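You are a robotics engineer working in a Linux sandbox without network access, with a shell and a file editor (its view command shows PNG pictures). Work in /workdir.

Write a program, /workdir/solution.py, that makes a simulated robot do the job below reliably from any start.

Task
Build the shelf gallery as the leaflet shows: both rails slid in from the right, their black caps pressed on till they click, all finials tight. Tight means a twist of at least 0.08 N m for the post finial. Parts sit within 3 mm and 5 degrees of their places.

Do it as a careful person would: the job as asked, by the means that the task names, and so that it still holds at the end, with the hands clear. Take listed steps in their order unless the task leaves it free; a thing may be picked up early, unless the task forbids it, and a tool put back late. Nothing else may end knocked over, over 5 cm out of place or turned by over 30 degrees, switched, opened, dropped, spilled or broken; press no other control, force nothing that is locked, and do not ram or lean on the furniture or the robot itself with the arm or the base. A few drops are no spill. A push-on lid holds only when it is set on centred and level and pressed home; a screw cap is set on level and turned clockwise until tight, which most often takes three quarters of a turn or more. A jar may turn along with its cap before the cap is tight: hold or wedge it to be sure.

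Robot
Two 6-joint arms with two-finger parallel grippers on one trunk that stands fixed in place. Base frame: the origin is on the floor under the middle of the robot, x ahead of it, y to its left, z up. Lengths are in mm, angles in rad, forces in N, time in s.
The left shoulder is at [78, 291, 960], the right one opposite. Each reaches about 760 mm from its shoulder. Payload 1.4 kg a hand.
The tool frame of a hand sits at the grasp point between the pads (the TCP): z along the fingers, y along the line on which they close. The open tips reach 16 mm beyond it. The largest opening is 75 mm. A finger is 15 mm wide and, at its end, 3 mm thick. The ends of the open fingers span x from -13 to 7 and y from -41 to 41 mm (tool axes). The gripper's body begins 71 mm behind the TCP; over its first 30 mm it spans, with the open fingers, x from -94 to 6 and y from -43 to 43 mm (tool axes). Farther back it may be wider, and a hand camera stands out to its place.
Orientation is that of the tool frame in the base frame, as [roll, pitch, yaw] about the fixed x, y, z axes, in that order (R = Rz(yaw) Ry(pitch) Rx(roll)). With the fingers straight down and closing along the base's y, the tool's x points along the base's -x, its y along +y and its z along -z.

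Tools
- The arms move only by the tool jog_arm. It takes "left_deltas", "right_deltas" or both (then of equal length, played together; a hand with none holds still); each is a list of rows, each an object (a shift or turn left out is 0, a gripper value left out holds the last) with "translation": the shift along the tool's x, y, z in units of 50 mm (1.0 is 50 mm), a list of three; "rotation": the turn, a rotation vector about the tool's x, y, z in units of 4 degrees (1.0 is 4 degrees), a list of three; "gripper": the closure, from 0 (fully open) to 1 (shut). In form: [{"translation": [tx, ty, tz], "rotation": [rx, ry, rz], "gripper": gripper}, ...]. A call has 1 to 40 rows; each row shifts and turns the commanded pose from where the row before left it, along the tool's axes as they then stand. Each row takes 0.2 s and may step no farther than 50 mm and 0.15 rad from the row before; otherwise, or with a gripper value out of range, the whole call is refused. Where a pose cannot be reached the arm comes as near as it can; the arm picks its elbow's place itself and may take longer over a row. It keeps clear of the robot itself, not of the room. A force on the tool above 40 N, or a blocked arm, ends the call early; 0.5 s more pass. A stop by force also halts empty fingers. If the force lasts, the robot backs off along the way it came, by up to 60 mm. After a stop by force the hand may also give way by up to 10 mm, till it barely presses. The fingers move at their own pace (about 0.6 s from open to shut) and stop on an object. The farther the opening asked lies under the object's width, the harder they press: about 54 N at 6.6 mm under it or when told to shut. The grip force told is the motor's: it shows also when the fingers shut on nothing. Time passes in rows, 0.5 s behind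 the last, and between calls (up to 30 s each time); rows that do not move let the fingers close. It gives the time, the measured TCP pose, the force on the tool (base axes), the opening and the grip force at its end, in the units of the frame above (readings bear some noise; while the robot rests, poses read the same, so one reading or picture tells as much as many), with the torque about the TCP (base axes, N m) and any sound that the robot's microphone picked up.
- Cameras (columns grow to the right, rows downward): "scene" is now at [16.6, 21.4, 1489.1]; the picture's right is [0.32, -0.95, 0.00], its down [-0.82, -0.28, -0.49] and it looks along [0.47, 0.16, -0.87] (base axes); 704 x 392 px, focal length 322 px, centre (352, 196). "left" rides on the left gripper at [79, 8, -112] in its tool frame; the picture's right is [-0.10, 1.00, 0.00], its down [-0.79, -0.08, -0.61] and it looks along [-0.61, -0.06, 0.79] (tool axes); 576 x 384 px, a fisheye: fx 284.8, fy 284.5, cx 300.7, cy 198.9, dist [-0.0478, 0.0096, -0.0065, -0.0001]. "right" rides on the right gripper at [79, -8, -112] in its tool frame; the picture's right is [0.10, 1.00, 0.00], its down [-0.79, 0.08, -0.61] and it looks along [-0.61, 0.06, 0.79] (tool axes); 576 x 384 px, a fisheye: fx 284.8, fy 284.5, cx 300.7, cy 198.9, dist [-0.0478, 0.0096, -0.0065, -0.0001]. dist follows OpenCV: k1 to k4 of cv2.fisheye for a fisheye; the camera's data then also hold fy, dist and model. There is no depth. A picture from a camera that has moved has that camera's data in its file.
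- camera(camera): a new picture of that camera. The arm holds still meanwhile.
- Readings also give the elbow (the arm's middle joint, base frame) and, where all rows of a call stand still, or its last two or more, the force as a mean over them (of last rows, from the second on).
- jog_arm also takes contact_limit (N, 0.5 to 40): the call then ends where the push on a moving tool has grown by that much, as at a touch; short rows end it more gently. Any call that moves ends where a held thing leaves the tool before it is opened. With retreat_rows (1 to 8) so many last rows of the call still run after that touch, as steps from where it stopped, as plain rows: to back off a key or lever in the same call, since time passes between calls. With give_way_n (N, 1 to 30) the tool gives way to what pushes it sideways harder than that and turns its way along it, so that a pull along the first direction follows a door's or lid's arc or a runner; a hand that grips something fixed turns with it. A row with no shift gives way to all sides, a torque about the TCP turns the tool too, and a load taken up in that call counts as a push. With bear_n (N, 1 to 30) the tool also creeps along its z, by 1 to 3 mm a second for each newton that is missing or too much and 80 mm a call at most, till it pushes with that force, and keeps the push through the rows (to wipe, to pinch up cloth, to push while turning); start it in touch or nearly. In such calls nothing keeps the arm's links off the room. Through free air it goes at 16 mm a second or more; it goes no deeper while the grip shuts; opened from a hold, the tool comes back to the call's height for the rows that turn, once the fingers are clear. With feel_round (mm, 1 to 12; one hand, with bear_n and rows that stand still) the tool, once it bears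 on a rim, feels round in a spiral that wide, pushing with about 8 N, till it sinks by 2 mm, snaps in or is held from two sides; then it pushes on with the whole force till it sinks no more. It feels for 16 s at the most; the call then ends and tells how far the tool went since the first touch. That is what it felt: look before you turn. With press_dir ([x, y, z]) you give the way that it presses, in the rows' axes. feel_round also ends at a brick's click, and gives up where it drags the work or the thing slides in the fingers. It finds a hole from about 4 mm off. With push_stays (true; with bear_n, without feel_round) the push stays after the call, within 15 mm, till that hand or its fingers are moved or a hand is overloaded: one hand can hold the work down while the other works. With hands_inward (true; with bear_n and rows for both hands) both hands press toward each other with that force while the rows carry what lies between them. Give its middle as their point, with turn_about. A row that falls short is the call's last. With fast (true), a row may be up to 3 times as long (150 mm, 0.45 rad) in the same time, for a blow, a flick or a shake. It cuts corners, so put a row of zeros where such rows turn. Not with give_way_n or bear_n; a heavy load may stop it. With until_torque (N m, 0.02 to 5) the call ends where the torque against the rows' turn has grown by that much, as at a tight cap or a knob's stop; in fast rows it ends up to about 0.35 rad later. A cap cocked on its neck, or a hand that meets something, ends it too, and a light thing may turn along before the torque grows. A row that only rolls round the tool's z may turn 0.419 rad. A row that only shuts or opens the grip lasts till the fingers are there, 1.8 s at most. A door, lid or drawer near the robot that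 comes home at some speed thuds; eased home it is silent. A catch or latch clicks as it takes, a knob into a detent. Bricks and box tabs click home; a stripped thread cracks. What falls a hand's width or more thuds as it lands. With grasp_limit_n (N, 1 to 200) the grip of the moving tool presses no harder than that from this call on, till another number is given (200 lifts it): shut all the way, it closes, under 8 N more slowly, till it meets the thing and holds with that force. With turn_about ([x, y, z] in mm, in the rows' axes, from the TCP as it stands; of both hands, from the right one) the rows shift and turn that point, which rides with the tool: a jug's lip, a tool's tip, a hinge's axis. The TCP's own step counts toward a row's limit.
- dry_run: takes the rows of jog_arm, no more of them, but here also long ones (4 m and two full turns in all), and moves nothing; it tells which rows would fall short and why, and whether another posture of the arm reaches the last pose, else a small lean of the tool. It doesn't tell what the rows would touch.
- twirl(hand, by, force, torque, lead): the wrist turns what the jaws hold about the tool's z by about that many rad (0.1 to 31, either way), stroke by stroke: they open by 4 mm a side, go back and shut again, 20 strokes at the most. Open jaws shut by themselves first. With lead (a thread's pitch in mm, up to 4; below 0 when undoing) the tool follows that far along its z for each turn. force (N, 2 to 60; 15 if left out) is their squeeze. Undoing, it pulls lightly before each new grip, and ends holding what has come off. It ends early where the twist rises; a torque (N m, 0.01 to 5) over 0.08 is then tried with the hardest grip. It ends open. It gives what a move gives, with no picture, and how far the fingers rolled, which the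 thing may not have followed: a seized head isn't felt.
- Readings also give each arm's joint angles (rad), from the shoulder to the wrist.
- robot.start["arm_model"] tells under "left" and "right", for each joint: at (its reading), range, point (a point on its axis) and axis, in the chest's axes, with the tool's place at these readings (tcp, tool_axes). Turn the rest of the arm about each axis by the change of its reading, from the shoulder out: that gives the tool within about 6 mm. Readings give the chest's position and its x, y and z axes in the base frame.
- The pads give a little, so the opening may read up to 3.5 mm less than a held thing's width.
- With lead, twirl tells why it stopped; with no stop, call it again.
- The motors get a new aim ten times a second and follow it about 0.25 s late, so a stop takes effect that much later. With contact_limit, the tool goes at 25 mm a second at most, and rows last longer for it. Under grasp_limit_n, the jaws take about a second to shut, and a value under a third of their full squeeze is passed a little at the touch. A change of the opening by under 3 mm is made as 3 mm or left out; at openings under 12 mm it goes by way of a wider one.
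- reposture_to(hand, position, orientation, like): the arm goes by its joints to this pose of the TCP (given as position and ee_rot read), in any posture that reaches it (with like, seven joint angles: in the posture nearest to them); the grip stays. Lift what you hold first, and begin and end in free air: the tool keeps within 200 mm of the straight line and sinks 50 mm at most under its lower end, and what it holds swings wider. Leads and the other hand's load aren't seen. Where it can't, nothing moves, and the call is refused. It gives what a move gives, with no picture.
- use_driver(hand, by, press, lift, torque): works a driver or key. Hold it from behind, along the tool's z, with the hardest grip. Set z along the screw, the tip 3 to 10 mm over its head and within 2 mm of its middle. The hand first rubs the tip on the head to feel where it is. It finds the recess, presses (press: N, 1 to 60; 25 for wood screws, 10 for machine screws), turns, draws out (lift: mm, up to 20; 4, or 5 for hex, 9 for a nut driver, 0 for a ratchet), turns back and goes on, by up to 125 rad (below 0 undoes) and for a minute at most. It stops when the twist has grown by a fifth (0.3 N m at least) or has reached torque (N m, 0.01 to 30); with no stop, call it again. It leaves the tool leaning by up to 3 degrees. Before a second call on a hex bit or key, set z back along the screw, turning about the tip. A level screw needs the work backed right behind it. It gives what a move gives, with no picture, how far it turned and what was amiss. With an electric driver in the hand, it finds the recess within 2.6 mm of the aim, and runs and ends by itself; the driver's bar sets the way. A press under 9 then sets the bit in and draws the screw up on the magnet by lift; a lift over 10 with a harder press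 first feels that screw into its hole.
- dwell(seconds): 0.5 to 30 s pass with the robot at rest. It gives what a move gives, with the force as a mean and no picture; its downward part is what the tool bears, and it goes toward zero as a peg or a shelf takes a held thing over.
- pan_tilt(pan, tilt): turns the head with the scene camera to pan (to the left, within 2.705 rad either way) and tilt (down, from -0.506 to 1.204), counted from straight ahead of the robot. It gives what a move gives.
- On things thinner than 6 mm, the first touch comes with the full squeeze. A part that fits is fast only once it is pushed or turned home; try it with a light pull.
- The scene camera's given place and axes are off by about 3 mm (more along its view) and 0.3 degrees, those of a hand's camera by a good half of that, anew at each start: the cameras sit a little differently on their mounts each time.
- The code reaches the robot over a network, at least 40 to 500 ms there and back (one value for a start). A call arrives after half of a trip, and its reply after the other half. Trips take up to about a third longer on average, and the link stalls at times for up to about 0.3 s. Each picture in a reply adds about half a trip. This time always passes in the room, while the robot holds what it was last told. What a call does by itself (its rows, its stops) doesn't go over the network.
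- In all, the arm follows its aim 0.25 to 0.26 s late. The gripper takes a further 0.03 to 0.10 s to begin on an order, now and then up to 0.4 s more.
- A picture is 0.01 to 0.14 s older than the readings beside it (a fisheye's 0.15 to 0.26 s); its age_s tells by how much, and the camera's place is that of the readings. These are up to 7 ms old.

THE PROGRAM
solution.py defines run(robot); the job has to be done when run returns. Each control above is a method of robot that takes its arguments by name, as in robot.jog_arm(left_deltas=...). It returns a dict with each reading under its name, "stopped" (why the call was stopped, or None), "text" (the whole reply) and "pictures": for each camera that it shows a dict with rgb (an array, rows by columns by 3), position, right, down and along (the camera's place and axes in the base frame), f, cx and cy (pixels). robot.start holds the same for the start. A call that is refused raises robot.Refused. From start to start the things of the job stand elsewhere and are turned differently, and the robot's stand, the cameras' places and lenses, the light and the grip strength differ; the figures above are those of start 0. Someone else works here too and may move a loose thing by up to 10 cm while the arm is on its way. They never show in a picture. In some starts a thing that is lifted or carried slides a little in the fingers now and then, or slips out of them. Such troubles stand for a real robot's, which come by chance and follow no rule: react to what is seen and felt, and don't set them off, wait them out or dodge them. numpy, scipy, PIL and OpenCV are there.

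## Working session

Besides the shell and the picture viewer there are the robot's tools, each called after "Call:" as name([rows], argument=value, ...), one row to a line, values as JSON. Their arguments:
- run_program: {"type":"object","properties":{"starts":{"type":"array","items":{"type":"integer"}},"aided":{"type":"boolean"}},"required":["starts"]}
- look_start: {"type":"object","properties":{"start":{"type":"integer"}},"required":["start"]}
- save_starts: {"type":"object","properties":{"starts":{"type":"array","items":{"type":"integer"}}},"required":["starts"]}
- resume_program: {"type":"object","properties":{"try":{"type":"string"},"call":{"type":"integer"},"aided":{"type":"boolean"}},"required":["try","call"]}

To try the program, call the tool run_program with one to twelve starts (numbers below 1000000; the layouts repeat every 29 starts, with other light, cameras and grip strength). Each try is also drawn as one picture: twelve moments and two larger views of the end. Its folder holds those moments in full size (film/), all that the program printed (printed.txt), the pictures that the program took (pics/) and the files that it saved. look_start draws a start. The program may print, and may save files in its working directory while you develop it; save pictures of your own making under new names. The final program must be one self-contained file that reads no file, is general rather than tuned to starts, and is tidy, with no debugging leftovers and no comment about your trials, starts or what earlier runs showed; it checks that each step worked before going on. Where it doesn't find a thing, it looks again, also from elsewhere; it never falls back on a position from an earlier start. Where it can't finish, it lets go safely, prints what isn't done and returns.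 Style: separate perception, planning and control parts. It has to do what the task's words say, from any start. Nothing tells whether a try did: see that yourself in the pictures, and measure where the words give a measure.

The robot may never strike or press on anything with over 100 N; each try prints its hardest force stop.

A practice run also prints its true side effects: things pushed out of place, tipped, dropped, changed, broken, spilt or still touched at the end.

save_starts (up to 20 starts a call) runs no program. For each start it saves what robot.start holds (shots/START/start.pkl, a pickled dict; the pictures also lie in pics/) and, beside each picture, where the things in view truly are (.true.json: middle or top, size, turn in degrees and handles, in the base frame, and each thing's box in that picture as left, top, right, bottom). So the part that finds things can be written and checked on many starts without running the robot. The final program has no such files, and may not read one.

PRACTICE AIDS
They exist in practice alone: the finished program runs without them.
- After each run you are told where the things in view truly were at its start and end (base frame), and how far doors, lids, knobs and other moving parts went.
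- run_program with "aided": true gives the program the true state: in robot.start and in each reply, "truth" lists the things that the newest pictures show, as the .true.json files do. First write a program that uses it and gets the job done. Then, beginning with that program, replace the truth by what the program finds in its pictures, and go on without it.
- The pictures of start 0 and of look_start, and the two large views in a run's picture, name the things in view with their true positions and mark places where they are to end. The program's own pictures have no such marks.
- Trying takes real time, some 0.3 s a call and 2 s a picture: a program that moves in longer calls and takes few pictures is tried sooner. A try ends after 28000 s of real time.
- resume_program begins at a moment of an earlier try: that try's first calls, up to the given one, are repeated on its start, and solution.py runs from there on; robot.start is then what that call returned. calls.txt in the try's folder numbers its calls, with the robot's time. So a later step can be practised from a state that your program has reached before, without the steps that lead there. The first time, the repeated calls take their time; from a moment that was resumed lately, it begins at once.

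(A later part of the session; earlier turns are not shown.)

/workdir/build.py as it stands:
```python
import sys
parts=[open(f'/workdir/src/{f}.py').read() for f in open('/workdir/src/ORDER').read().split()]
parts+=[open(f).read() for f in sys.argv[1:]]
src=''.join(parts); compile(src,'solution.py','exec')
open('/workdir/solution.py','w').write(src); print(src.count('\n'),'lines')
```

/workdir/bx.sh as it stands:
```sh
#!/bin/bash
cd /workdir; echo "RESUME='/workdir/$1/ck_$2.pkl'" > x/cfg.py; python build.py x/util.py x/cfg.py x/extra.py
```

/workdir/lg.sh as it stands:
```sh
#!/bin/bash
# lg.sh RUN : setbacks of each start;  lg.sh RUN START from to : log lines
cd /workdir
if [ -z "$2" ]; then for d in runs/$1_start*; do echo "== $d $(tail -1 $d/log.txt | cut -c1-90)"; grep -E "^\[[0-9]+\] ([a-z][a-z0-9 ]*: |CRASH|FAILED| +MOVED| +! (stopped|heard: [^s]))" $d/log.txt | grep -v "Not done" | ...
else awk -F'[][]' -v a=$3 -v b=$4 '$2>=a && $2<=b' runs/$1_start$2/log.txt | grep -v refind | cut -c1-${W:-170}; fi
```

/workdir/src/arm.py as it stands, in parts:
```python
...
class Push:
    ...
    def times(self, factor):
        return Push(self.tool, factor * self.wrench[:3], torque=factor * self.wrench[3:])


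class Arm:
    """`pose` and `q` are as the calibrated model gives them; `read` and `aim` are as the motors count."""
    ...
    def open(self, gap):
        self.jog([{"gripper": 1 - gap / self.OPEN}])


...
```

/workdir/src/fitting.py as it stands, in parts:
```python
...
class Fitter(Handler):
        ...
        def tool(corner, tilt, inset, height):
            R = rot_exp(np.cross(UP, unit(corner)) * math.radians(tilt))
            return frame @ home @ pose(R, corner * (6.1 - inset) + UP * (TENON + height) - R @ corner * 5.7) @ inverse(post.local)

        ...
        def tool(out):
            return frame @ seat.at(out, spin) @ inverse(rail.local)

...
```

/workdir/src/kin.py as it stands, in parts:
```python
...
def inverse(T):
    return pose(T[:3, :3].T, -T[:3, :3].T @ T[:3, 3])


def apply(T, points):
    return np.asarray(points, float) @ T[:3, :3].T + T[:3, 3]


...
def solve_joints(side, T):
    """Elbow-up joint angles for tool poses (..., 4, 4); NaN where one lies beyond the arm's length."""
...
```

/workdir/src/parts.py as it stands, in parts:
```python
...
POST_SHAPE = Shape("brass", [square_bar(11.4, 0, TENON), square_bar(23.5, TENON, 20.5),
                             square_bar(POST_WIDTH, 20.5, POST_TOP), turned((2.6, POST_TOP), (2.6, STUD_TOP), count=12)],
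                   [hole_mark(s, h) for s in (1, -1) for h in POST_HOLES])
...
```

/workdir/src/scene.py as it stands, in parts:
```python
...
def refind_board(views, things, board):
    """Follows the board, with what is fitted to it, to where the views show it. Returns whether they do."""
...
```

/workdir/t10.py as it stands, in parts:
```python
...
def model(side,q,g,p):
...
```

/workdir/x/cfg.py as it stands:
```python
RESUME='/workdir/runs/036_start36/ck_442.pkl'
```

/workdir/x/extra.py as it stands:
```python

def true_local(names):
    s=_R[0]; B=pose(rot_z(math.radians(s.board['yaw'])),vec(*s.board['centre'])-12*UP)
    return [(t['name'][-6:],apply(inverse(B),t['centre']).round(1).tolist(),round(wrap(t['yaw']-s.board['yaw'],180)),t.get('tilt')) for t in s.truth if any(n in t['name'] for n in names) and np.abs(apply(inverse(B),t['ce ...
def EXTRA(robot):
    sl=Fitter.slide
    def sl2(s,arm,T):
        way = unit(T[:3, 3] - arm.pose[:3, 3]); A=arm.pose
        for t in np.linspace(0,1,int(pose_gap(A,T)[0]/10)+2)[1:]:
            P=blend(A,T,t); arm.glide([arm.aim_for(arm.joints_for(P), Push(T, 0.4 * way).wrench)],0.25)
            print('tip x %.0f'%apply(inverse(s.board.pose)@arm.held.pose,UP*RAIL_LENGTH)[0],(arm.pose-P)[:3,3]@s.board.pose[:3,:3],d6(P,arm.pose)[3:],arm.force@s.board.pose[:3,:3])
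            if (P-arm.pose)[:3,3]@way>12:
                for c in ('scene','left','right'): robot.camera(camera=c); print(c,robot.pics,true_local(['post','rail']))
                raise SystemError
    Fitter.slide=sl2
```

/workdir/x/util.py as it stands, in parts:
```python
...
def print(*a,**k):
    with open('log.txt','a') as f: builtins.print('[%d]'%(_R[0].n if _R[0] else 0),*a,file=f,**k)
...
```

View /workdir/v/a.png

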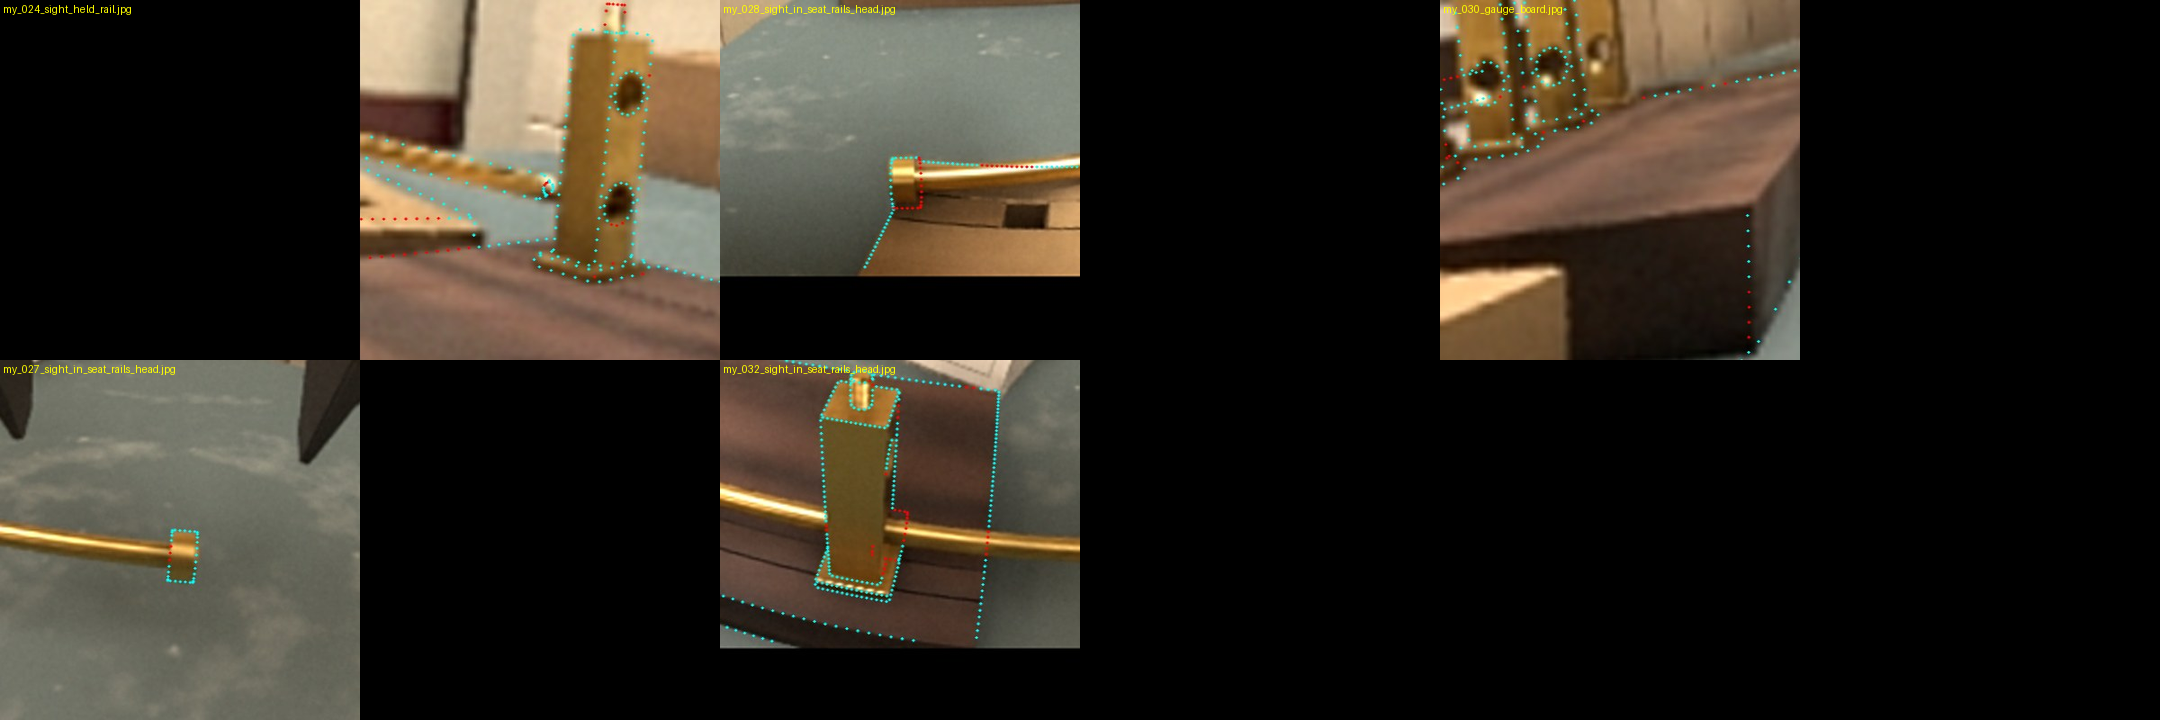

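```bash
cd /workdir
./lg.sh 036 31 335 356 | tail -5; ./lg.sh 036 34 140 181 | grep -v SETB; ./lg.sh 036 45 40 66 | tail -4;  ./lg.sh 036 54 225 300 | grep -v "SETB\|sight_in"; grep -h "held err" -B1 runs/036_*/log.txt | awk '/sight_held/{k=$8} /held err/{gsub(/[][]/,""); e=sqrt($(NF-2)^2+$(NF-1)^2); a[k]=a[k]" "sprintf("%.1f",e)} END{for(k in a) print k,a[k]}'
```

```text
[348]     #20 sight_held l board 0.77/1074 [-1.6  1.4  0.3  0.2  0.5  0.1] post 0.65/183 [-1.4 -0.2  2.2 -0.1  1.6  0.3] cams 2.9 2.5
[348]     # held err [-0.9  1.2 -0.4]
[353]    post [  0.3 -11.   21.5  -2.6   0.1   0.2]
[355] post 2: the post did not go into its socket
[355] SETBACK in <lambda> fit_post
[140]    grip [-0.6  0.  -0.  -0.1 -0.2 -0. ] gap 15.6
[153]     #5 sight_held l board 0.75/255 [ 0.6  0.5 -1.8 -0.   0.5  0.5] post 0.81/148 [-0.8 -0.3 -0.4  0.   0.2  0.2] cams 3.8
[153]     # held err [0.4 0.2 0.5]
[156]    post [-0.3 -1.   9.1 -1.2  0.   0.6]
[159] post 1: the post did not go into its socket
[173]     #6 sight_held l board 0.74/246 [-1.   1.7 -2.1  0.   0.4  0.2] post 0.79/149 [ 0.1 -0.   0.1  0.2 -0.5 -0. ] cams 3.1
[173]     # held err [ 0.5 -0.7  0.9]
[177]    post [-0.5  1.9  9.5 -0.3 -0.2  0. ]
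[180] post 1: the post did not go into its socket
[57]     # held err [-0.2 -0.7  0.4]
[62]    post [-1.4 -1.9  9.5 -0.3  0.7 -0. ]
[65] post 5: the post did not go into its socket
[65] SETBACK in <lambda> fit_post
[227]     #16 sight_lying l post 0.93/96 [ 1.2  2.3 -0.1  0.1  0.4  0.5] cams
[234]    grip [ 3.2  1.1  1.1 -0.1  0.1  0.5] gap 15.8
[246]     #17 sight_held l board 0.82/709 [-1.5  0.1 -1.4  0.1  0.4  0.1] post 0.83/153 [ 1.4 -0.1 -1.7  0.2  0.3 -0.1] cams 2.9
[246]     # held err [ 0.1 -1.2 -0.4]
[251]    post [  1.1 -11.3  22.5  -3.3   0.3   0.2]
[256] post 4: the post did not go into its socket
[260] DONE post 4 t=504 TRUE [ 1.6  3.7 21.4] yaw 1 tilt 9 board [555.0, 265.0]
[260]   take post lying [303.1 -92.5 740.8] right lean 39 (np.float64(16.0),)
[265]     #18 sight_lying r post 0.72/104 [-3.3  0.6  0.5 -0.1  0.  -0.1] cams
[272]    grip [ 0.5 -0.1 -1.4 -0.1 -0.3  0.4] gap 15.5
[284]   set down post upright [299.  166.9 777.6]
[284]   take post upright [299.  166.9 777.6] left lean 18 (np.float64(16.0),)
[291]     #19 sight_lying l post 0.83/66 [ 2.3 -0.9  0.4 -0.3  0.1 -0.2] cams
[295]    grip [-1.   0.4 -0.1  0.   0.1  0.1] gap 15.7
-1.7  0.3
0.4  1.6 0.9 0.3 0.4 0.6 5.2 0.6 1.1 0.6 3.4 2.8
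0.5  0.1 2.3 2.8 0.8
2.8  2.9 0.8
-1.8  2.4 0.5 1.9
-2.3  0.8
2.9  0.3
-1.9  1.7 0.8
-0.1  1.7 2.8 1.9
1.1  1.3 0.9 0.9 1.0 0.8 1.2 0.6 0.9 1.1 0.6 0.4
0.6  0.6 0.4 2.9 1.2 1.2 0.4
-2.5  1.3
-0.2  0.4 2.3
0.7  1.5 0.5 0.9 1.9 0.7
1.2  0.6 0.7 6.5 1.5 2.5 0.8 1.0
0.  0.5 1.5
-0.3  1.1 1.6
0.8  0.7 2.8 2.4 3.9 1.3 1.2
4.1  0.8 0.6
1.3  0.1 2.9 2.1 0.9
-2.6  1.2 2.4
1.  0.9 0.4 0.6 0.8 0.8
-3.2  0.4
-2.7  1.7 0.2
0.9  2.8 0.3 0.5 2.0 2.6 0.8 0.4
1.4  1.5 0.6 4.1 2.6 1.2
2.  1.1 4.3 1.1
-2.8  0.2
1.5  0.3 0.2 0.5 4.3 0.7
-0.5  0.7 0.1 1.4 2.5 6.1 4.7 2.6
-2.9  0.7
-1.1  0.8 1.1
1.6  0.9 1.3 2.4
2.1  0.6 0.0 0.8
-0.  2.3
-0.6  0.8 0.4 0.6 0.9 0.4 0.1
-1.  0.7
-1.2  0.6 0.6
1.7  0.9 0.9 1.5
2.2  0.8 0.8 3.6
-0.7  0.7 1.9 0.7 1.5 3.0 1.2
-1.3  1.7 2.1
-2.  2.0
-0.8  0.3 2.2 2.4 1.1 1.0
-0.9  0.7 1.4
-1.4  1.0
0.1  0.3 1.1 0.3 2.0 0.9 3.1 0.8 2.3 1.1 1.0 1.2 2.3
2.4  1.7 1.8 4.3 2.0
2.5  0.4 1.2
0.2  0.7 0.6 2.8 2.5
-1.6  0.5
3.1  0.7 1.0
0.3  0.5 3.1 0.4 0.9
2.6  2.0
```

```bash
cd /workdir && ls runs/036_start54/ck_* runs/036_start31/ck_3*; python - <<'E'
s=open('x/extra.py').read()
s=s[:s.index('def EXTRA')]+'''def EXTRA(robot):
    pr=Arm.press; N=[0]
    def pr2(s,*pushes,**k):
        if len(pushes)<4: return pr(s,*pushes,**k)
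        B=sys._getframe(1).f_locals['frame']
        for p in pushes+(pushes[-1].times(0.3),):
            pr(s,p,**k); robot.camera(camera=s.side); m=lambda T: apply(inverse(B)@T@s.held.local,POST_SHAPE.middle)
            raw=solve_joints(s.side,s.read)
            print('want',m(p.tool),'believed',m(s.pose),'noflex',m(s.model.tool(raw)),min(true_local(['post']),key=lambda e:np.linalg.norm(e[1]-m(s.pose)))[1:],robot.board['centre'],'lag',np.degrees(raw-solve_joints(s.side,s.aim)),s.force@B[:3,:3])
        N[0]+=1
        if N[0]>=NPOST: raise SystemError
    Arm.press=pr2
NPOST=1
'''
open('x/extra.py','w').write(s)
E
grep DONE runs/036_start54/log.txt | head -4 | cut -c1-30
```

```text
runs/036_start31/ck_321.pkl
runs/036_start31/ck_36.pkl
runs/036_start31/ck_381.pkl
runs/036_start54/ck_131.pkl
runs/036_start54/ck_162.pkl
runs/036_start54/ck_194.pkl
runs/036_start54/ck_223.pkl
runs/036_start54/ck_260.pkl
runs/036_start54/ck_319.pkl
runs/036_start54/ck_36.pkl
runs/036_start54/ck_775.pkl
[162] DONE post 1 t=270 TRUE [
[194] DONE post 2 t=337 TRUE [
[223] DONE post 3 t=406 TRUE [
[260] DONE post 4 t=504 TRUE [
```

```bash
cd /workdir && cp -r src /tmp/src_now && ./bx.sh runs/036_start54 223
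```

```text
2762 lines
```

Call:
resume_program(try="036_start54", call=223, aided=true)

```text
start 54: the program ran to its end; ended at 464 s after 37 calls; force stops 0; side effects: gal post2 is still touched; picture: runs/038_start54/film.png
truly, at the start (base frame, mm): oak shelf board middle [556.0, 264.0, 742.0], turned 101.0 degrees; gallery post middle [378.0, 594.0, 778.0], turned -28.0 degrees; gallery post middle [510.0, 707.0, 740.0], turned -143.0 degrees; gallery post middle [692.0, 505.0, 778.0], turned -21.0 degrees; gallery post middle [339.0, 318.0, 778.0], turned -55.0 degrees; gallery post middle [379.0, 521.0, 778.0], turned 92.0 degrees; gallery rail middle [350.0, 103.0, 750.0], turned -179.0 degrees; gallery rail middle [400.0, 104.0, 750.0], turned -179.0 degrees; post finial middle [489.0, -88.0, 740.0], turned 68.0 degrees; post finial middle [453.0, -143.0, 740.0], turned -156.0 degrees; post finial middle [489.0, -202.0, 740.0], turned 90.0 degrees; post finial middle [492.0, 9.0, 740.0], turned 52.0 degrees; post finial middle [571.0, -40.0, 740.0], turned -57.0 degrees; rail end cap middle [349.0, 419.0, 746.0], turned -158.0 degrees; rail end cap middle [395.0, 438.0, 746.0], turned -158.0 degrees; rail rest middle [376.0, 100.0, 740.0], turned -89.0 degrees
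truly, at the end (base frame, mm): oak shelf board middle [555.0, 264.0, 742.0], turned 102.0 degrees; gallery post middle [615.0, 195.0, 785.0], turned -78.0 degrees; gallery post middle [300.0, -91.0, 740.0], turned 105.0 degrees; gallery post middle [583.0, 351.0, 785.0], turned -78.0 degrees; gallery post middle [599.0, 273.0, 785.0], turned -78.0 degrees; gallery post middle [631.0, 116.0, 785.0], turned 102.0 degrees; gallery rail middle [350.0, 103.0, 750.0], turned -179.0 degrees; gallery rail middle [400.0, 104.0, 750.0], turned -179.0 degrees; post finial middle [489.0, -88.0, 740.0], turned 68.0 degrees; post finial middle [453.0, -143.0, 740.0], turned -156.0 degrees; post finial middle [489.0, -202.0, 740.0], turned 90.0 degrees; post finial middle [492.0, 9.0, 740.0], turned 52.0 degrees; post finial middle [571.0, -40.0, 740.0], turned -57.0 degrees; rail end cap middle [349.0, 419.0, 746.0], turned -158.0 degrees; rail end cap middle [395.0, 438.0, 746.0], turned -158.0 degrees; rail rest middle [376.0, 100.0, 740.0], turned -89.0 degrees
```

```bash
cd /workdir && grep -E "want|take|held" runs/038_start54/log.txt | cut -c1-300
```

```text
[223]   take post upright [694.3 503.9 779. ] left lean 72 (np.float64(16.0),)
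[246]     #2 sight_held l board 0.83/735 [-1.2 -0.4 -1.   0.1  0.4 -0. ] post 0.84/157 [ 1.2 -0.2 -1.4  0.3  0.3 -0.1] cams 3.1
[246]     # held err [-0.  -1.4 -0.1]
[252] want [ 78.4 -46.6  71.3] believed [ 78.6 -45.7  72.8] noflex [ 78.8 -45.   71.1] ([77.7, -45.7, 72.0], 1, 8) [555.0, 265.0, 742.0] lag [-0.  -0.9 -0.1 -0.8 -0.3 -0. ] [ 0.1 -0.   2.3]
[254] want [ 74.9 -50.1  69.3] believed [ 76.1 -48.9  66.8] noflex [ 72.7 -49.5  67.6] ([75.0, -49.2, 67.0], 1, 8) [555.0, 265.0, 742.0] lag [ 0.9 -0.1  0.7  2.  -2.2  1.5] [ 2.9 -0.1 -0.8]
[256] want [ 80.  -45.   63.6] believed [ 79.  -44.8  60.5] noflex [ 78.6 -44.3  59.8] ([78.9, -44.9, 61.0], 1, 1) [555.0, 265.0, 742.0] lag [ 0.1 -0.3 -0.4  0.2 -0.9  0.5] [-0.5 -1.2 -0.7]
[258] want [ 80.  -45.   54.6] believed [ 80.6 -45.9  60.5] noflex [ 81.  -40.6  50.7] ([79.5, -44.5, 55.0], 0, 1) [555.0, 264.0, 742.0] lag [  0.1  -3.7  -1.4 -11.   -0.1  -0.1] [-0.3  3.3 11.6]
[260] want [ 80.  -45.   54.6] believed [ 81.1 -44.   55.5] noflex [ 81.1 -43.4  54. ] ([79.3, -45.5, 55.0], 0, 1) [555.0, 264.0, 742.0] lag [ 0.  -0.8  0.2 -1.8 -0.2 -0.1] [1.3 4.7 3.8]
```

```bash
cd /workdir && wc -l src/*.py && cat b.sh lg.sh
```

```text
   241 src/arm.py
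   174 src/bench.py
   142 src/calib.py
    36 src/cam.py
   207 src/edges.py
   259 src/fitting.py
   235 src/grasp.py
   184 src/handle.py
   108 src/job.py
   189 src/kin.py
    85 src/parts.py
   224 src/room.py
   383 src/scene.py
   144 src/solid.py
  2611 total
#!/bin/bash
# b.sh [runs/NNN_startS call]
cd /workdir; echo "RESUME='/workdir/$1/ck_$2.pkl'" > x/cfg.py; python build.py x/util.py x/cfg.py
#!/bin/bash
# lg.sh RUN : setbacks of each start;  lg.sh RUN START from to : log lines
cd /workdir
if [ -z "$2" ]; then for d in runs/$1_start*; do echo "== $d $(tail -1 $d/log.txt | cut -c1-90)"; grep -E "^\[[0-9]+\] ([a-z][a-z0-9 ]*: |CRASH|FAILED| +MOVED| +! (stopped|heard: [^s]))" $d/log.txt | grep -v "Not done" | cut -c1-130 | head -${N:-12}; done
else awk -F'[][]' -v a=$3 -v b=$4 '$2>=a && $2<=b' runs/$1_start$2/log.txt | grep -v refind | cut -c1-${W:-170}; fi
```

```bash
cd /workdir && cat src/job.py src/fitting.py
```

```text
# ----------------------------------------------------------------------------
# The job: the leaflet's steps in their order, and getting over setbacks
# ----------------------------------------------------------------------------
class Job(Fitter):
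    TRIES = 6

    def steps(self):
        """Posts and finials go on from the end that is harder to reach."""
        def reach(seat):
            return min(np.linalg.norm((self.board.pose @ seat.pose)[:3, 3] - base) for base in ARM_BASE.values())

        order = -1 if self.board is not None and reach(POST_SEATS[-1]) > reach(POST_SEATS[0]) else 1
        return POST_SEATS[::order] + [RAIL_SEATS[0], CAP_SEATS[0], RAIL_SEATS[1], CAP_SEATS[1]] + FINIAL_SEATS[::order]

    def persist(self, name, step):
        """Works at a step, looking again where something is astray, till it is done. Returns whether it is."""
        trouble = None
        for tried in range(self.TRIES):
            try:
                if trouble is not None:
                    self.recover(trouble, tried)
                step()
                return True
            except (Setback, self.robot.Refused) as setback:
                print("%s: %s" % (name, setback))
                trouble = setback
        return False

    def gather(self):
        """Draws nearer the parts that are hard to reach, or will be once the gallery stands."""
        for arm in self.arms.values():
            if arm.held is not None:
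                self.put_down(arm)
        far = [t for t in self.things if t.kind in CATCH_POINTS and not self.within_reach(t)]
        if sum(self.haul(part) for part in far):
            self.survey()

    def finish(self, seat):
        fit = {POST: self.fit_post, RAIL: self.fit_rail, CAP: self.fit_cap, FINIAL: self.fit_finial}[seat.kind]
        done = self.persist(seat.name, lambda: seat in self.fast or fit(seat))
        if done:
            self.fast.add(seat)
        return done

    def check_rails(self):
        """The capped rails can still slide a little, so they are pushed home till both are seen to be there."""
        for _ in range(3):
            if not any([self.push_home(seat, 1.2) for seat in RAIL_SEATS]):
                return

    def clear(self, arm):
        """Takes the load off a hand; an empty one is drawn back from what it touches."""
        if arm.held is not None and arm.empty():
            part, arm.held = arm.held, None
            self.place(part, None if part.seat is None else max(part.seat.out(inverse(self.board.pose) @ part.pose), 0))
        arm.relax()
        if arm.held is None:
            if not arm.empty():
                arm.open(min(arm.gap + FINGER_ROOM, arm.OPEN))
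            if self.room(arm).hand_clearance(arm.pose[None], arm.gap)[0] < 15:
                arm.move(plan_standoff(self.room(arm), arm.pose, arm.gap), 0.25)

    def put_down(self, arm):
        """Lays the part in the hand on a free spot."""
        for T, stance in resting_places(arm.held, self.things, self.clutter, self.area):
            with contextlib.suppress(Setback):
                return self.rest(arm, T, stance)

    def recover(self, trouble, tried):
        """Frees the hands. A part in the hand gets a second go before it is put down and taken anew."""
        for arm in self.arms.values():
            self.clear(arm)
        holders = [arm for arm in self.arms.values() if arm.held is not None]
        if holders and tried % 2 == 0:
            self.put_down(holders[0])
        if isinstance(trouble, Astray) or tried > 1:
            self.survey()

    def work(self):
        for _ in range(3):
            with contextlib.suppress(Setback):
                self.survey()
                break
        if self.clutter is not None:
            self.persist("gathering", self.gather)
            if all(self.finish(seat) for seat in self.steps()) and not self.persist("rails", self.check_rails):
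                self.fast -= set(RAIL_SEATS)

    def stand_back(self):
        for arm in self.arms.values():
            with contextlib.suppress(Setback, self.robot.Refused):
                self.clear(arm)
                if arm.held is not None:
                    self.put_down(arm)
        for arm in self.arms.values():
            with contextlib.suppress(Setback, self.robot.Refused):
                self.park(arm)


def run(robot):
    job = Job(robot)
    job.work()
    if job.clutter is not None:
        job.stand_back()
    missing = [seat.name for seat in job.steps() if seat not in job.fast]
    print("Not done: " + ", ".join(missing) if missing else "The shelf gallery is built.")


# ----------------------------------------------------------------------------
# Control: fitting each kind of part
# ----------------------------------------------------------------------------
CAP_FORCES = (6, 11, 14, 17, 20, 23)
FINIAL_GRIP, FINIAL_TWIST = 35.0, 0.14
SEATED = 2.0


class Fitter(Handler):
    """A `frame` is the board's pose as one arm finds it."""

    def fit_post(self, seat):
        """The tenon's corner goes in first, is drawn into the socket's corner, and the post is then set upright."""
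        frame, post = self.board.pose, self.seated(seat)
        if post is not None and seat.out(post.local) < SEATED:
            return
        arm = self.fetch(seat, lambda room: rate_grasps(room, GRASPS[POST], [frame @ seat.pose]))
        post, home = arm.held, seat.at(0, self.best_spin(arm, seat, (0, math.pi), (0, 40)))

        def tool(corner, tilt, inset, height):
            R = rot_exp(np.cross(UP, unit(corner)) * math.radians(tilt))
            return frame @ home @ pose(R, corner * (6.1 - inset) + UP * (TENON + height) - R @ corner * 5.7) @ inverse(post.local)

        corners = vec((1, 1, 0), (1, -1, 0), (-1, 1, 0), (-1, -1, 0))
        stages = [np.array([tool(c, 8, 3.5, height) for c in corners]) for height in (0, 25)]
        corner = corners[rate_tools(self.room(arm, alone=True), stages, arm.gap, 0.0).argmin()]
        self.travel(arm, tool(corner, 8, 3.5, 25))
        arm.settle(tool(corner, 8, 3.5, 9), 1.5, 2, pace=0.25)
        frame = self.gauge(arm, apply(frame @ home, [UP * (TENON + h) for h in (2, 14, 35)]), UP, 1.4)
        inward, foot = (frame @ home)[:3, :3] @ unit(corner), apply(frame @ home, UP * TENON)
        with self.entering(arm, seat):
            arm.settle(tool(corner, 8, 3.5, 3), 1.0, 4)
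            arm.press(Push(tool(corner, 8, 3.5, -1), -3 * UP, foot), Push(tool(corner, 8, 0, -3), 3 * inward - 3 * UP, foot),
                      Push(tool(corner, 0, 0.4, -8), inward - 3 * UP, foot), Push(tool(corner, 0, 0.4, -TENON), -10 * UP, foot))
            print('   post', d6(frame @ home, post.pose))
            if seat.out(inverse(frame) @ post.pose) > 9:
                raise Setback("the post did not go into its socket")
        self.let_go(arm, POST_WIDTH + FINGER_ROOM, 0.0)
        if self.inspect(arm, post) > SEATED:
            raise Setback("the post stands proud of its socket")

    def fit_rail(self, seat):
        """A hand threads the rail through the first posts, lets go, and pushes it home by its head."""
        arm = None if self.seated(seat) else self.thread_rail(seat)
        for _ in range(4):
            arm = self.push_home(seat, SEATED, arm)
            if arm is None:
                return
        raise Setback("the rail does not go home")

    def push_home(self, seat, tolerance, observer=None):
        """Pushes on a rail's head if it is seen to stand out by more than the tolerance; returns the arm that did."""
        rail = self.seated(seat)
        nearest = min(self.arms.values(), key=lambda arm: np.linalg.norm(rail.pose[:3, 3] - ARM_BASE[arm.side]))
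        out = self.inspect(observer or nearest, rail)
        if out < tolerance:
            return None
        stages = [left for left in (150, 75) if left < out - 20] + [0]
        arm, pushes = self.poise(self.arms.values(), rail, [out] + stages, 6.0)
        for start, end, left in zip(pushes, pushes[1:], stages):
            self.slide(arm, start.tool, end.tool)
            self.place(rail, left)
        arm.press(pushes[-1].times(4))
        self.withdraw(arm, pushes[-1])
        return arm

    def thread_rail(self, seat):
        """Two posts bear the rail when it is let go; beyond them it finds the holes better by itself."""
        frame, before_post = self.board.pose, RAIL_LENGTH - RAIL_HEAD
        stages = (before_post + 10, before_post - 151)
        arm = self.fetch(seat, lambda room: rate_grasps(room, GRASPS[RAIL], [frame @ seat.at(out) for out in stages]))
        rail, spin = arm.held, self.best_spin(arm, seat, np.radians(ALL_ROUND), stages)

        def tool(out):
            return frame @ seat.at(out, spin) @ inverse(rail.local)

        self.travel(arm, tool(before_post + 30))
        arm.settle(tool(before_post + 14), 1.5, 2, pace=0.25)
        frame = self.gauge(arm, apply(frame @ seat.pose, [UP * (RAIL_HEAD - d) for d in (2, 14, 40)]), frame[:3, 0])
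        self.make_way(arm, [tool(out) for out in np.linspace(*stages, 6)])
        with self.entering(arm, seat):
            arm.settle(tool(before_post + 4), 1.0, 4)
            self.slide(arm, tool(before_post + 4), tool(stages[1]))
        self.let_go(arm, 26.0, seat.out(inverse(frame) @ rail.pose))
        return arm

    def slide(self, arm, start, end):
        """Pushes a rail along in steps too short to move the board; where it sticks, eases off and feels round."""
        way = unit((end - start)[:3, 3])
        for share in np.linspace(0, 1, int(pose_gap(start, end)[0] / 12) + 2)[1:]:
            T = blend(start, end, share)
            for radius in (2.0, 4.0, 6.0, None):
                arm.press(Push(T, 0.4 * way), pace=0.25)
                lag = (T - arm.pose)[:3, 3] @ way
                if lag < 7:
                    break
                print('   slide', d6(T, arm.pose), 'lag %.1f' % lag, arm.force, share)
                if radius is None:
                    raise Astray("the rail does not slide")
                arm.move(shifted(T, -(lag + 8) * way), 0.25)
                arm.feel(Push(shifted(T, -lag * way), 0.7 * way), radius)
            arm.trim(shifted(T, -lag * way))

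    def poise(self, arms, rail, outs, force):
        """Brings the shut fingertips of one of the arms behind a rail's head.

        Returns that arm, and pushes of 1 N on the head with the rail so far out."""
        way = self.board.pose[:3, :3] @ -rail.seat.way
        heads = [(self.board.pose @ rail.seat.at(out))[:3, 3] - UP * out / 80 for out in [outs[0] + 12] + outs]
        plans = [(*plan_prod(self.room(arm, [rail], alone=True), heads, way, force), arm) for arm in arms]
        cost, tools, arm = min(plans, key=lambda plan: plan[0])
        if not np.isfinite(cost):
            raise Setback("no way to push on the rail's head")
        self.make_way(arm, tools)
        self.travel(arm, plan_standoff(self.room(arm, alone=True), tools[0], 0.0), 0.0)
        believed = self.board.pose
        local = self.gauge(arm, np.array(heads[1:2])) @ inverse(believed)
        arm.settle(local @ tools[0], 1.0, 4, pace=0.25)
        return arm, [Push(local @ T, way, apply(local, head)) for T, head in zip(tools[1:], heads[1:])]

    def withdraw(self, arm, push):
        arm.relax()
        arm.move(shifted(arm.pose, -12 * push.wrench[:3]), 0.3)
        arm.move(plan_standoff(self.room(arm), arm.pose, arm.gap), 0.3)

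    def fit_cap(self, seat):
        """One hand slips the cap over the rail's tip and presses till it snaps, while the other backs the rail's head."""
        frame, rail = self.board.pose, self.seated(RAIL_SEATS[CAP_SEATS.index(seat)])
        way, stages = frame[:3, :3] @ seat.way, (0, CAP_DEPTH + 20)
        arm = self.fetch(seat, lambda room: rate_pressing(room, GRASPS[CAP], [frame @ seat.at(out) for out in stages],
                                                          -CAP_FORCES[2] * way))
        cap, spin = arm.held, self.best_spin(arm, seat, np.radians(ALL_ROUND), stages, -CAP_FORCES[2] * way)

        def tool(out):
            return frame @ seat.at(out, spin) @ inverse(cap.local)

        def over_tip():
            return seat.out(inverse(frame) @ cap.pose) < CAP_DEPTH - 5

        self.travel(arm, tool(CAP_DEPTH + 20))
        arm.settle(tool(CAP_DEPTH + 9), 1.5, 2, pace=0.25)
        frame = self.gauge(arm, apply(frame @ seat.pose, np.vstack([ring(3, CAP_DEPTH + d, 3) for d in (1, 8)])), way)
        backer, (backing,) = self.poise([arm.partner], rail, [0], CAP_FORCES[2])
        backer.press(backing.times(3))
        with self.entering(arm, seat):
            arm.settle(tool(CAP_DEPTH + 3), 0.6, 6)
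            arm.press(Push(tool(6), -0.3 * way), pace=0.1)
            print('   slipped on', d6(tool(0), arm.pose), over_tip(), 'backing', d6(backing.tool, backer.pose))
            if not over_tip():
                arm.feel(Push(tool(CAP_DEPTH - 3), -way), 5.0)
                arm.press(Push(tool(3), -way))
            if not over_tip():
                raise Setback("the cap does not go over the rail's tip")
            self.squeeze(arm, Push(tool(0), -way, apply(frame @ seat.pose, UP * CAP_DEPTH)), backing)
        self.let_go(arm, 30.0, 0.0)
        self.fast.add(seat)
        self.withdraw(backer, backing)

    def squeeze(self, arm, pressing, backing):
        """Presses ever harder, against the other hand, till a snap is heard."""
        backer, snaps, trouble = arm.partner, arm.snaps, "the cap did not snap on"
        try:
            for wanted in CAP_FORCES:
                force, counter = min(wanted, arm.strongest(pressing)), min(wanted + 3, backer.strongest(backing))
                arm.press_against(pressing.times(force), backing.times(counter))
                print('   pressed %.1f %.1f' % (force, counter), (arm.pose - pressing.tool)[:3, 3] @ self.board.pose[:3, :3], (backer.pose - backing.tool)[:3, 3] @ self.board.pose[:3, :3], arm.force @ self.board.pose[:3, :3], backer.force @ self.board.pose[:3, :3])
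                if force < wanted and arm.snaps == snaps:
                    arm.bear(pressing.wrench[:3], wanted)
                    print('   borne', wanted, (arm.pose - pressing.tool)[:3, 3] @ self.board.pose[:3, :3], (backer.pose - backing.tool)[:3, 3] @ self.board.pose[:3, :3], arm.force @ self.board.pose[:3, :3], backer.force @ self.board.pose[:3, :3])
                if arm.snaps > snaps or pose_gap(backer.pose, backing.tool)[0] > 20:
                    break
            for share in (0.6, 0.3, 0):
                arm.press_against(pressing.times(share * force), backing.times(share * (counter - 3) + 3))
        except Setback as setback:
            trouble = str(setback)
        if arm.snaps == snaps:
            raise Setback(trouble)

    def fit_finial(self, seat):
        """The finial is set on its stud, screwed down in strokes, and tried again once it is seen to be down."""
        if self.seated(seat) is None:
            self.set_on_stud(seat)
        finial, post = self.seated(seat), self.seated(POST_SEATS[FINIAL_SEATS.index(seat)])
        rooms = {side: self.room(arm, [finial, post], alone=True) for side, arm in self.arms.items()}
        side, stroke = plan_stroke(rooms, self.board.pose @ seat.pose)
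        if side is None:
            raise Setback("no way to turn the finial")
        arm = self.arms[side]
        print('   stroke', side, 8 * len(stroke) - 8, 'lean %.0f' % math.degrees(math.acos(-stroke[0][2, 2])))
        self.screw(arm, finial, stroke)
        if self.inspect(arm, finial) > SEATED:
            raise Setback("the finial is not down on its post")

    def set_on_stud(self, seat):
        frame, stages = self.board.pose, (THREAD_LENGTH, 35)
        arm = self.fetch(seat, lambda room: rate_grasps(room, GRASPS[FINIAL], [frame @ seat.at(THREAD_LENGTH)]))
        finial, spin = arm.held, self.best_spin(arm, seat, np.radians(ALL_ROUND), stages)

        def tool(out):
            return frame @ seat.at(out, spin) @ inverse(finial.local)

        self.travel(arm, tool(35))
        arm.settle(tool(15), 1.5, 2, pace=0.25)
        points = apply(frame @ seat.pose, np.vstack([ring(5, h, 3) for h in (7, 14)]))
        frame = self.gauge(arm, points, UP)
        with self.entering(arm, seat):
            for attempt in range(3):
                arm.settle(tool(11), 0.7, 5)
                bearing = Push(tool(THREAD_LENGTH - 1), -1.5 * UP, points.mean(0))
                arm.press(bearing, pace=0.15)
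                if attempt:
                    arm.feel(bearing, 4.0)
                frame = self.gauge(arm, points, UP)
                off = (inverse(frame @ seat.pose) @ finial.pose)[:3, 3]
                print('   set on', off)
                if np.hypot(*off[:2]) < 1.6 and off[2] < THREAD_LENGTH + 1.6:
                    break
                arm.move(shifted(arm.pose, 5 * UP), 0.25)
            else:
                raise Setback("the finial does not go over its stud")
        self.let_go(arm, FINIAL_WIDTH + FINGER_ROOM, THREAD_LENGTH)

    def screw(self, arm, finial, stroke):
        """Turns a finial down its thread, and on till two strokes in a row end at once at the twist that counts as tight.

        The grip is so light that the fingers slip before the thread comes to harm."""
        seat, gap = finial.seat, FINIAL_WIDTH + FINGER_ROOM
        tools = self.board.pose @ seat.pose @ stroke
        self.make_way(arm, tools)
        self.travel(arm, plan_standoff(self.room(arm, alone=True), tools[0], gap), gap)
        centre = self.gauge(arm, apply(self.board.pose @ seat.pose, [10 * UP])) @ seat.pose
        tools, axis = centre @ stroke, apply(centre, 10 * UP)
        step = pose_gap(tools[0], tools[1])[1] / (2 * math.pi)
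        turns, needed, stops = 0.0, max(seat.out(finial.local), 0) / THREAD_PITCH + 0.1, 0
        while stops < 2:
            if turns > needed + 4:
                raise Astray("the finial does not get tight")
            off = arm.settle(tools[0], 1.0, 4, pace=0.25)
            before = d6(tools[0], arm.pose)[:3]
            arm.grip(FINIAL_GRIP if turns < needed + 2 else 200.0)
            if abs(arm.gap - FINIAL_WIDTH) > 3.5:
                raise Astray("the fingers missed the finial")
            after = d6(tools[0], arm.pose)[:3]
            pushes = [Push(T, -1.5 * UP * (turns < 1), axis) for T in tools[1:]]
            if turns < needed - step:
                stopped = arm.turn(pushes[:math.ceil((needed - turns) / step)])
            else:
                stopped = arm.turn(pushes, until_torque=FINIAL_TWIST)
            reached = np.argmin([pose_gap(T, arm.pose)[1] for T in tools])
            turns, stops = turns + max(reached, 1) * step, (stops + 1) * (stopped and reached <= 4)
            if turns > needed - step or turns < 0.5 or off > 3: print('   turned %.2f' % turns, stopped, before, after, d6(tools[reached], arm.pose)[:3], arm.gap, arm.reply[arm.side + '_torque'])
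            self.place(finial, max(needed - turns, 0) * THREAD_PITCH)
            arm.relax()
            arm.open(gap)
            if stops < 2:
                arm.glide([arm.aim_for(arm.joints_for(T)) for T in tools[reached::-1]])
        arm.move(plan_standoff(self.room(arm), arm.pose, gap), 0.25)
```

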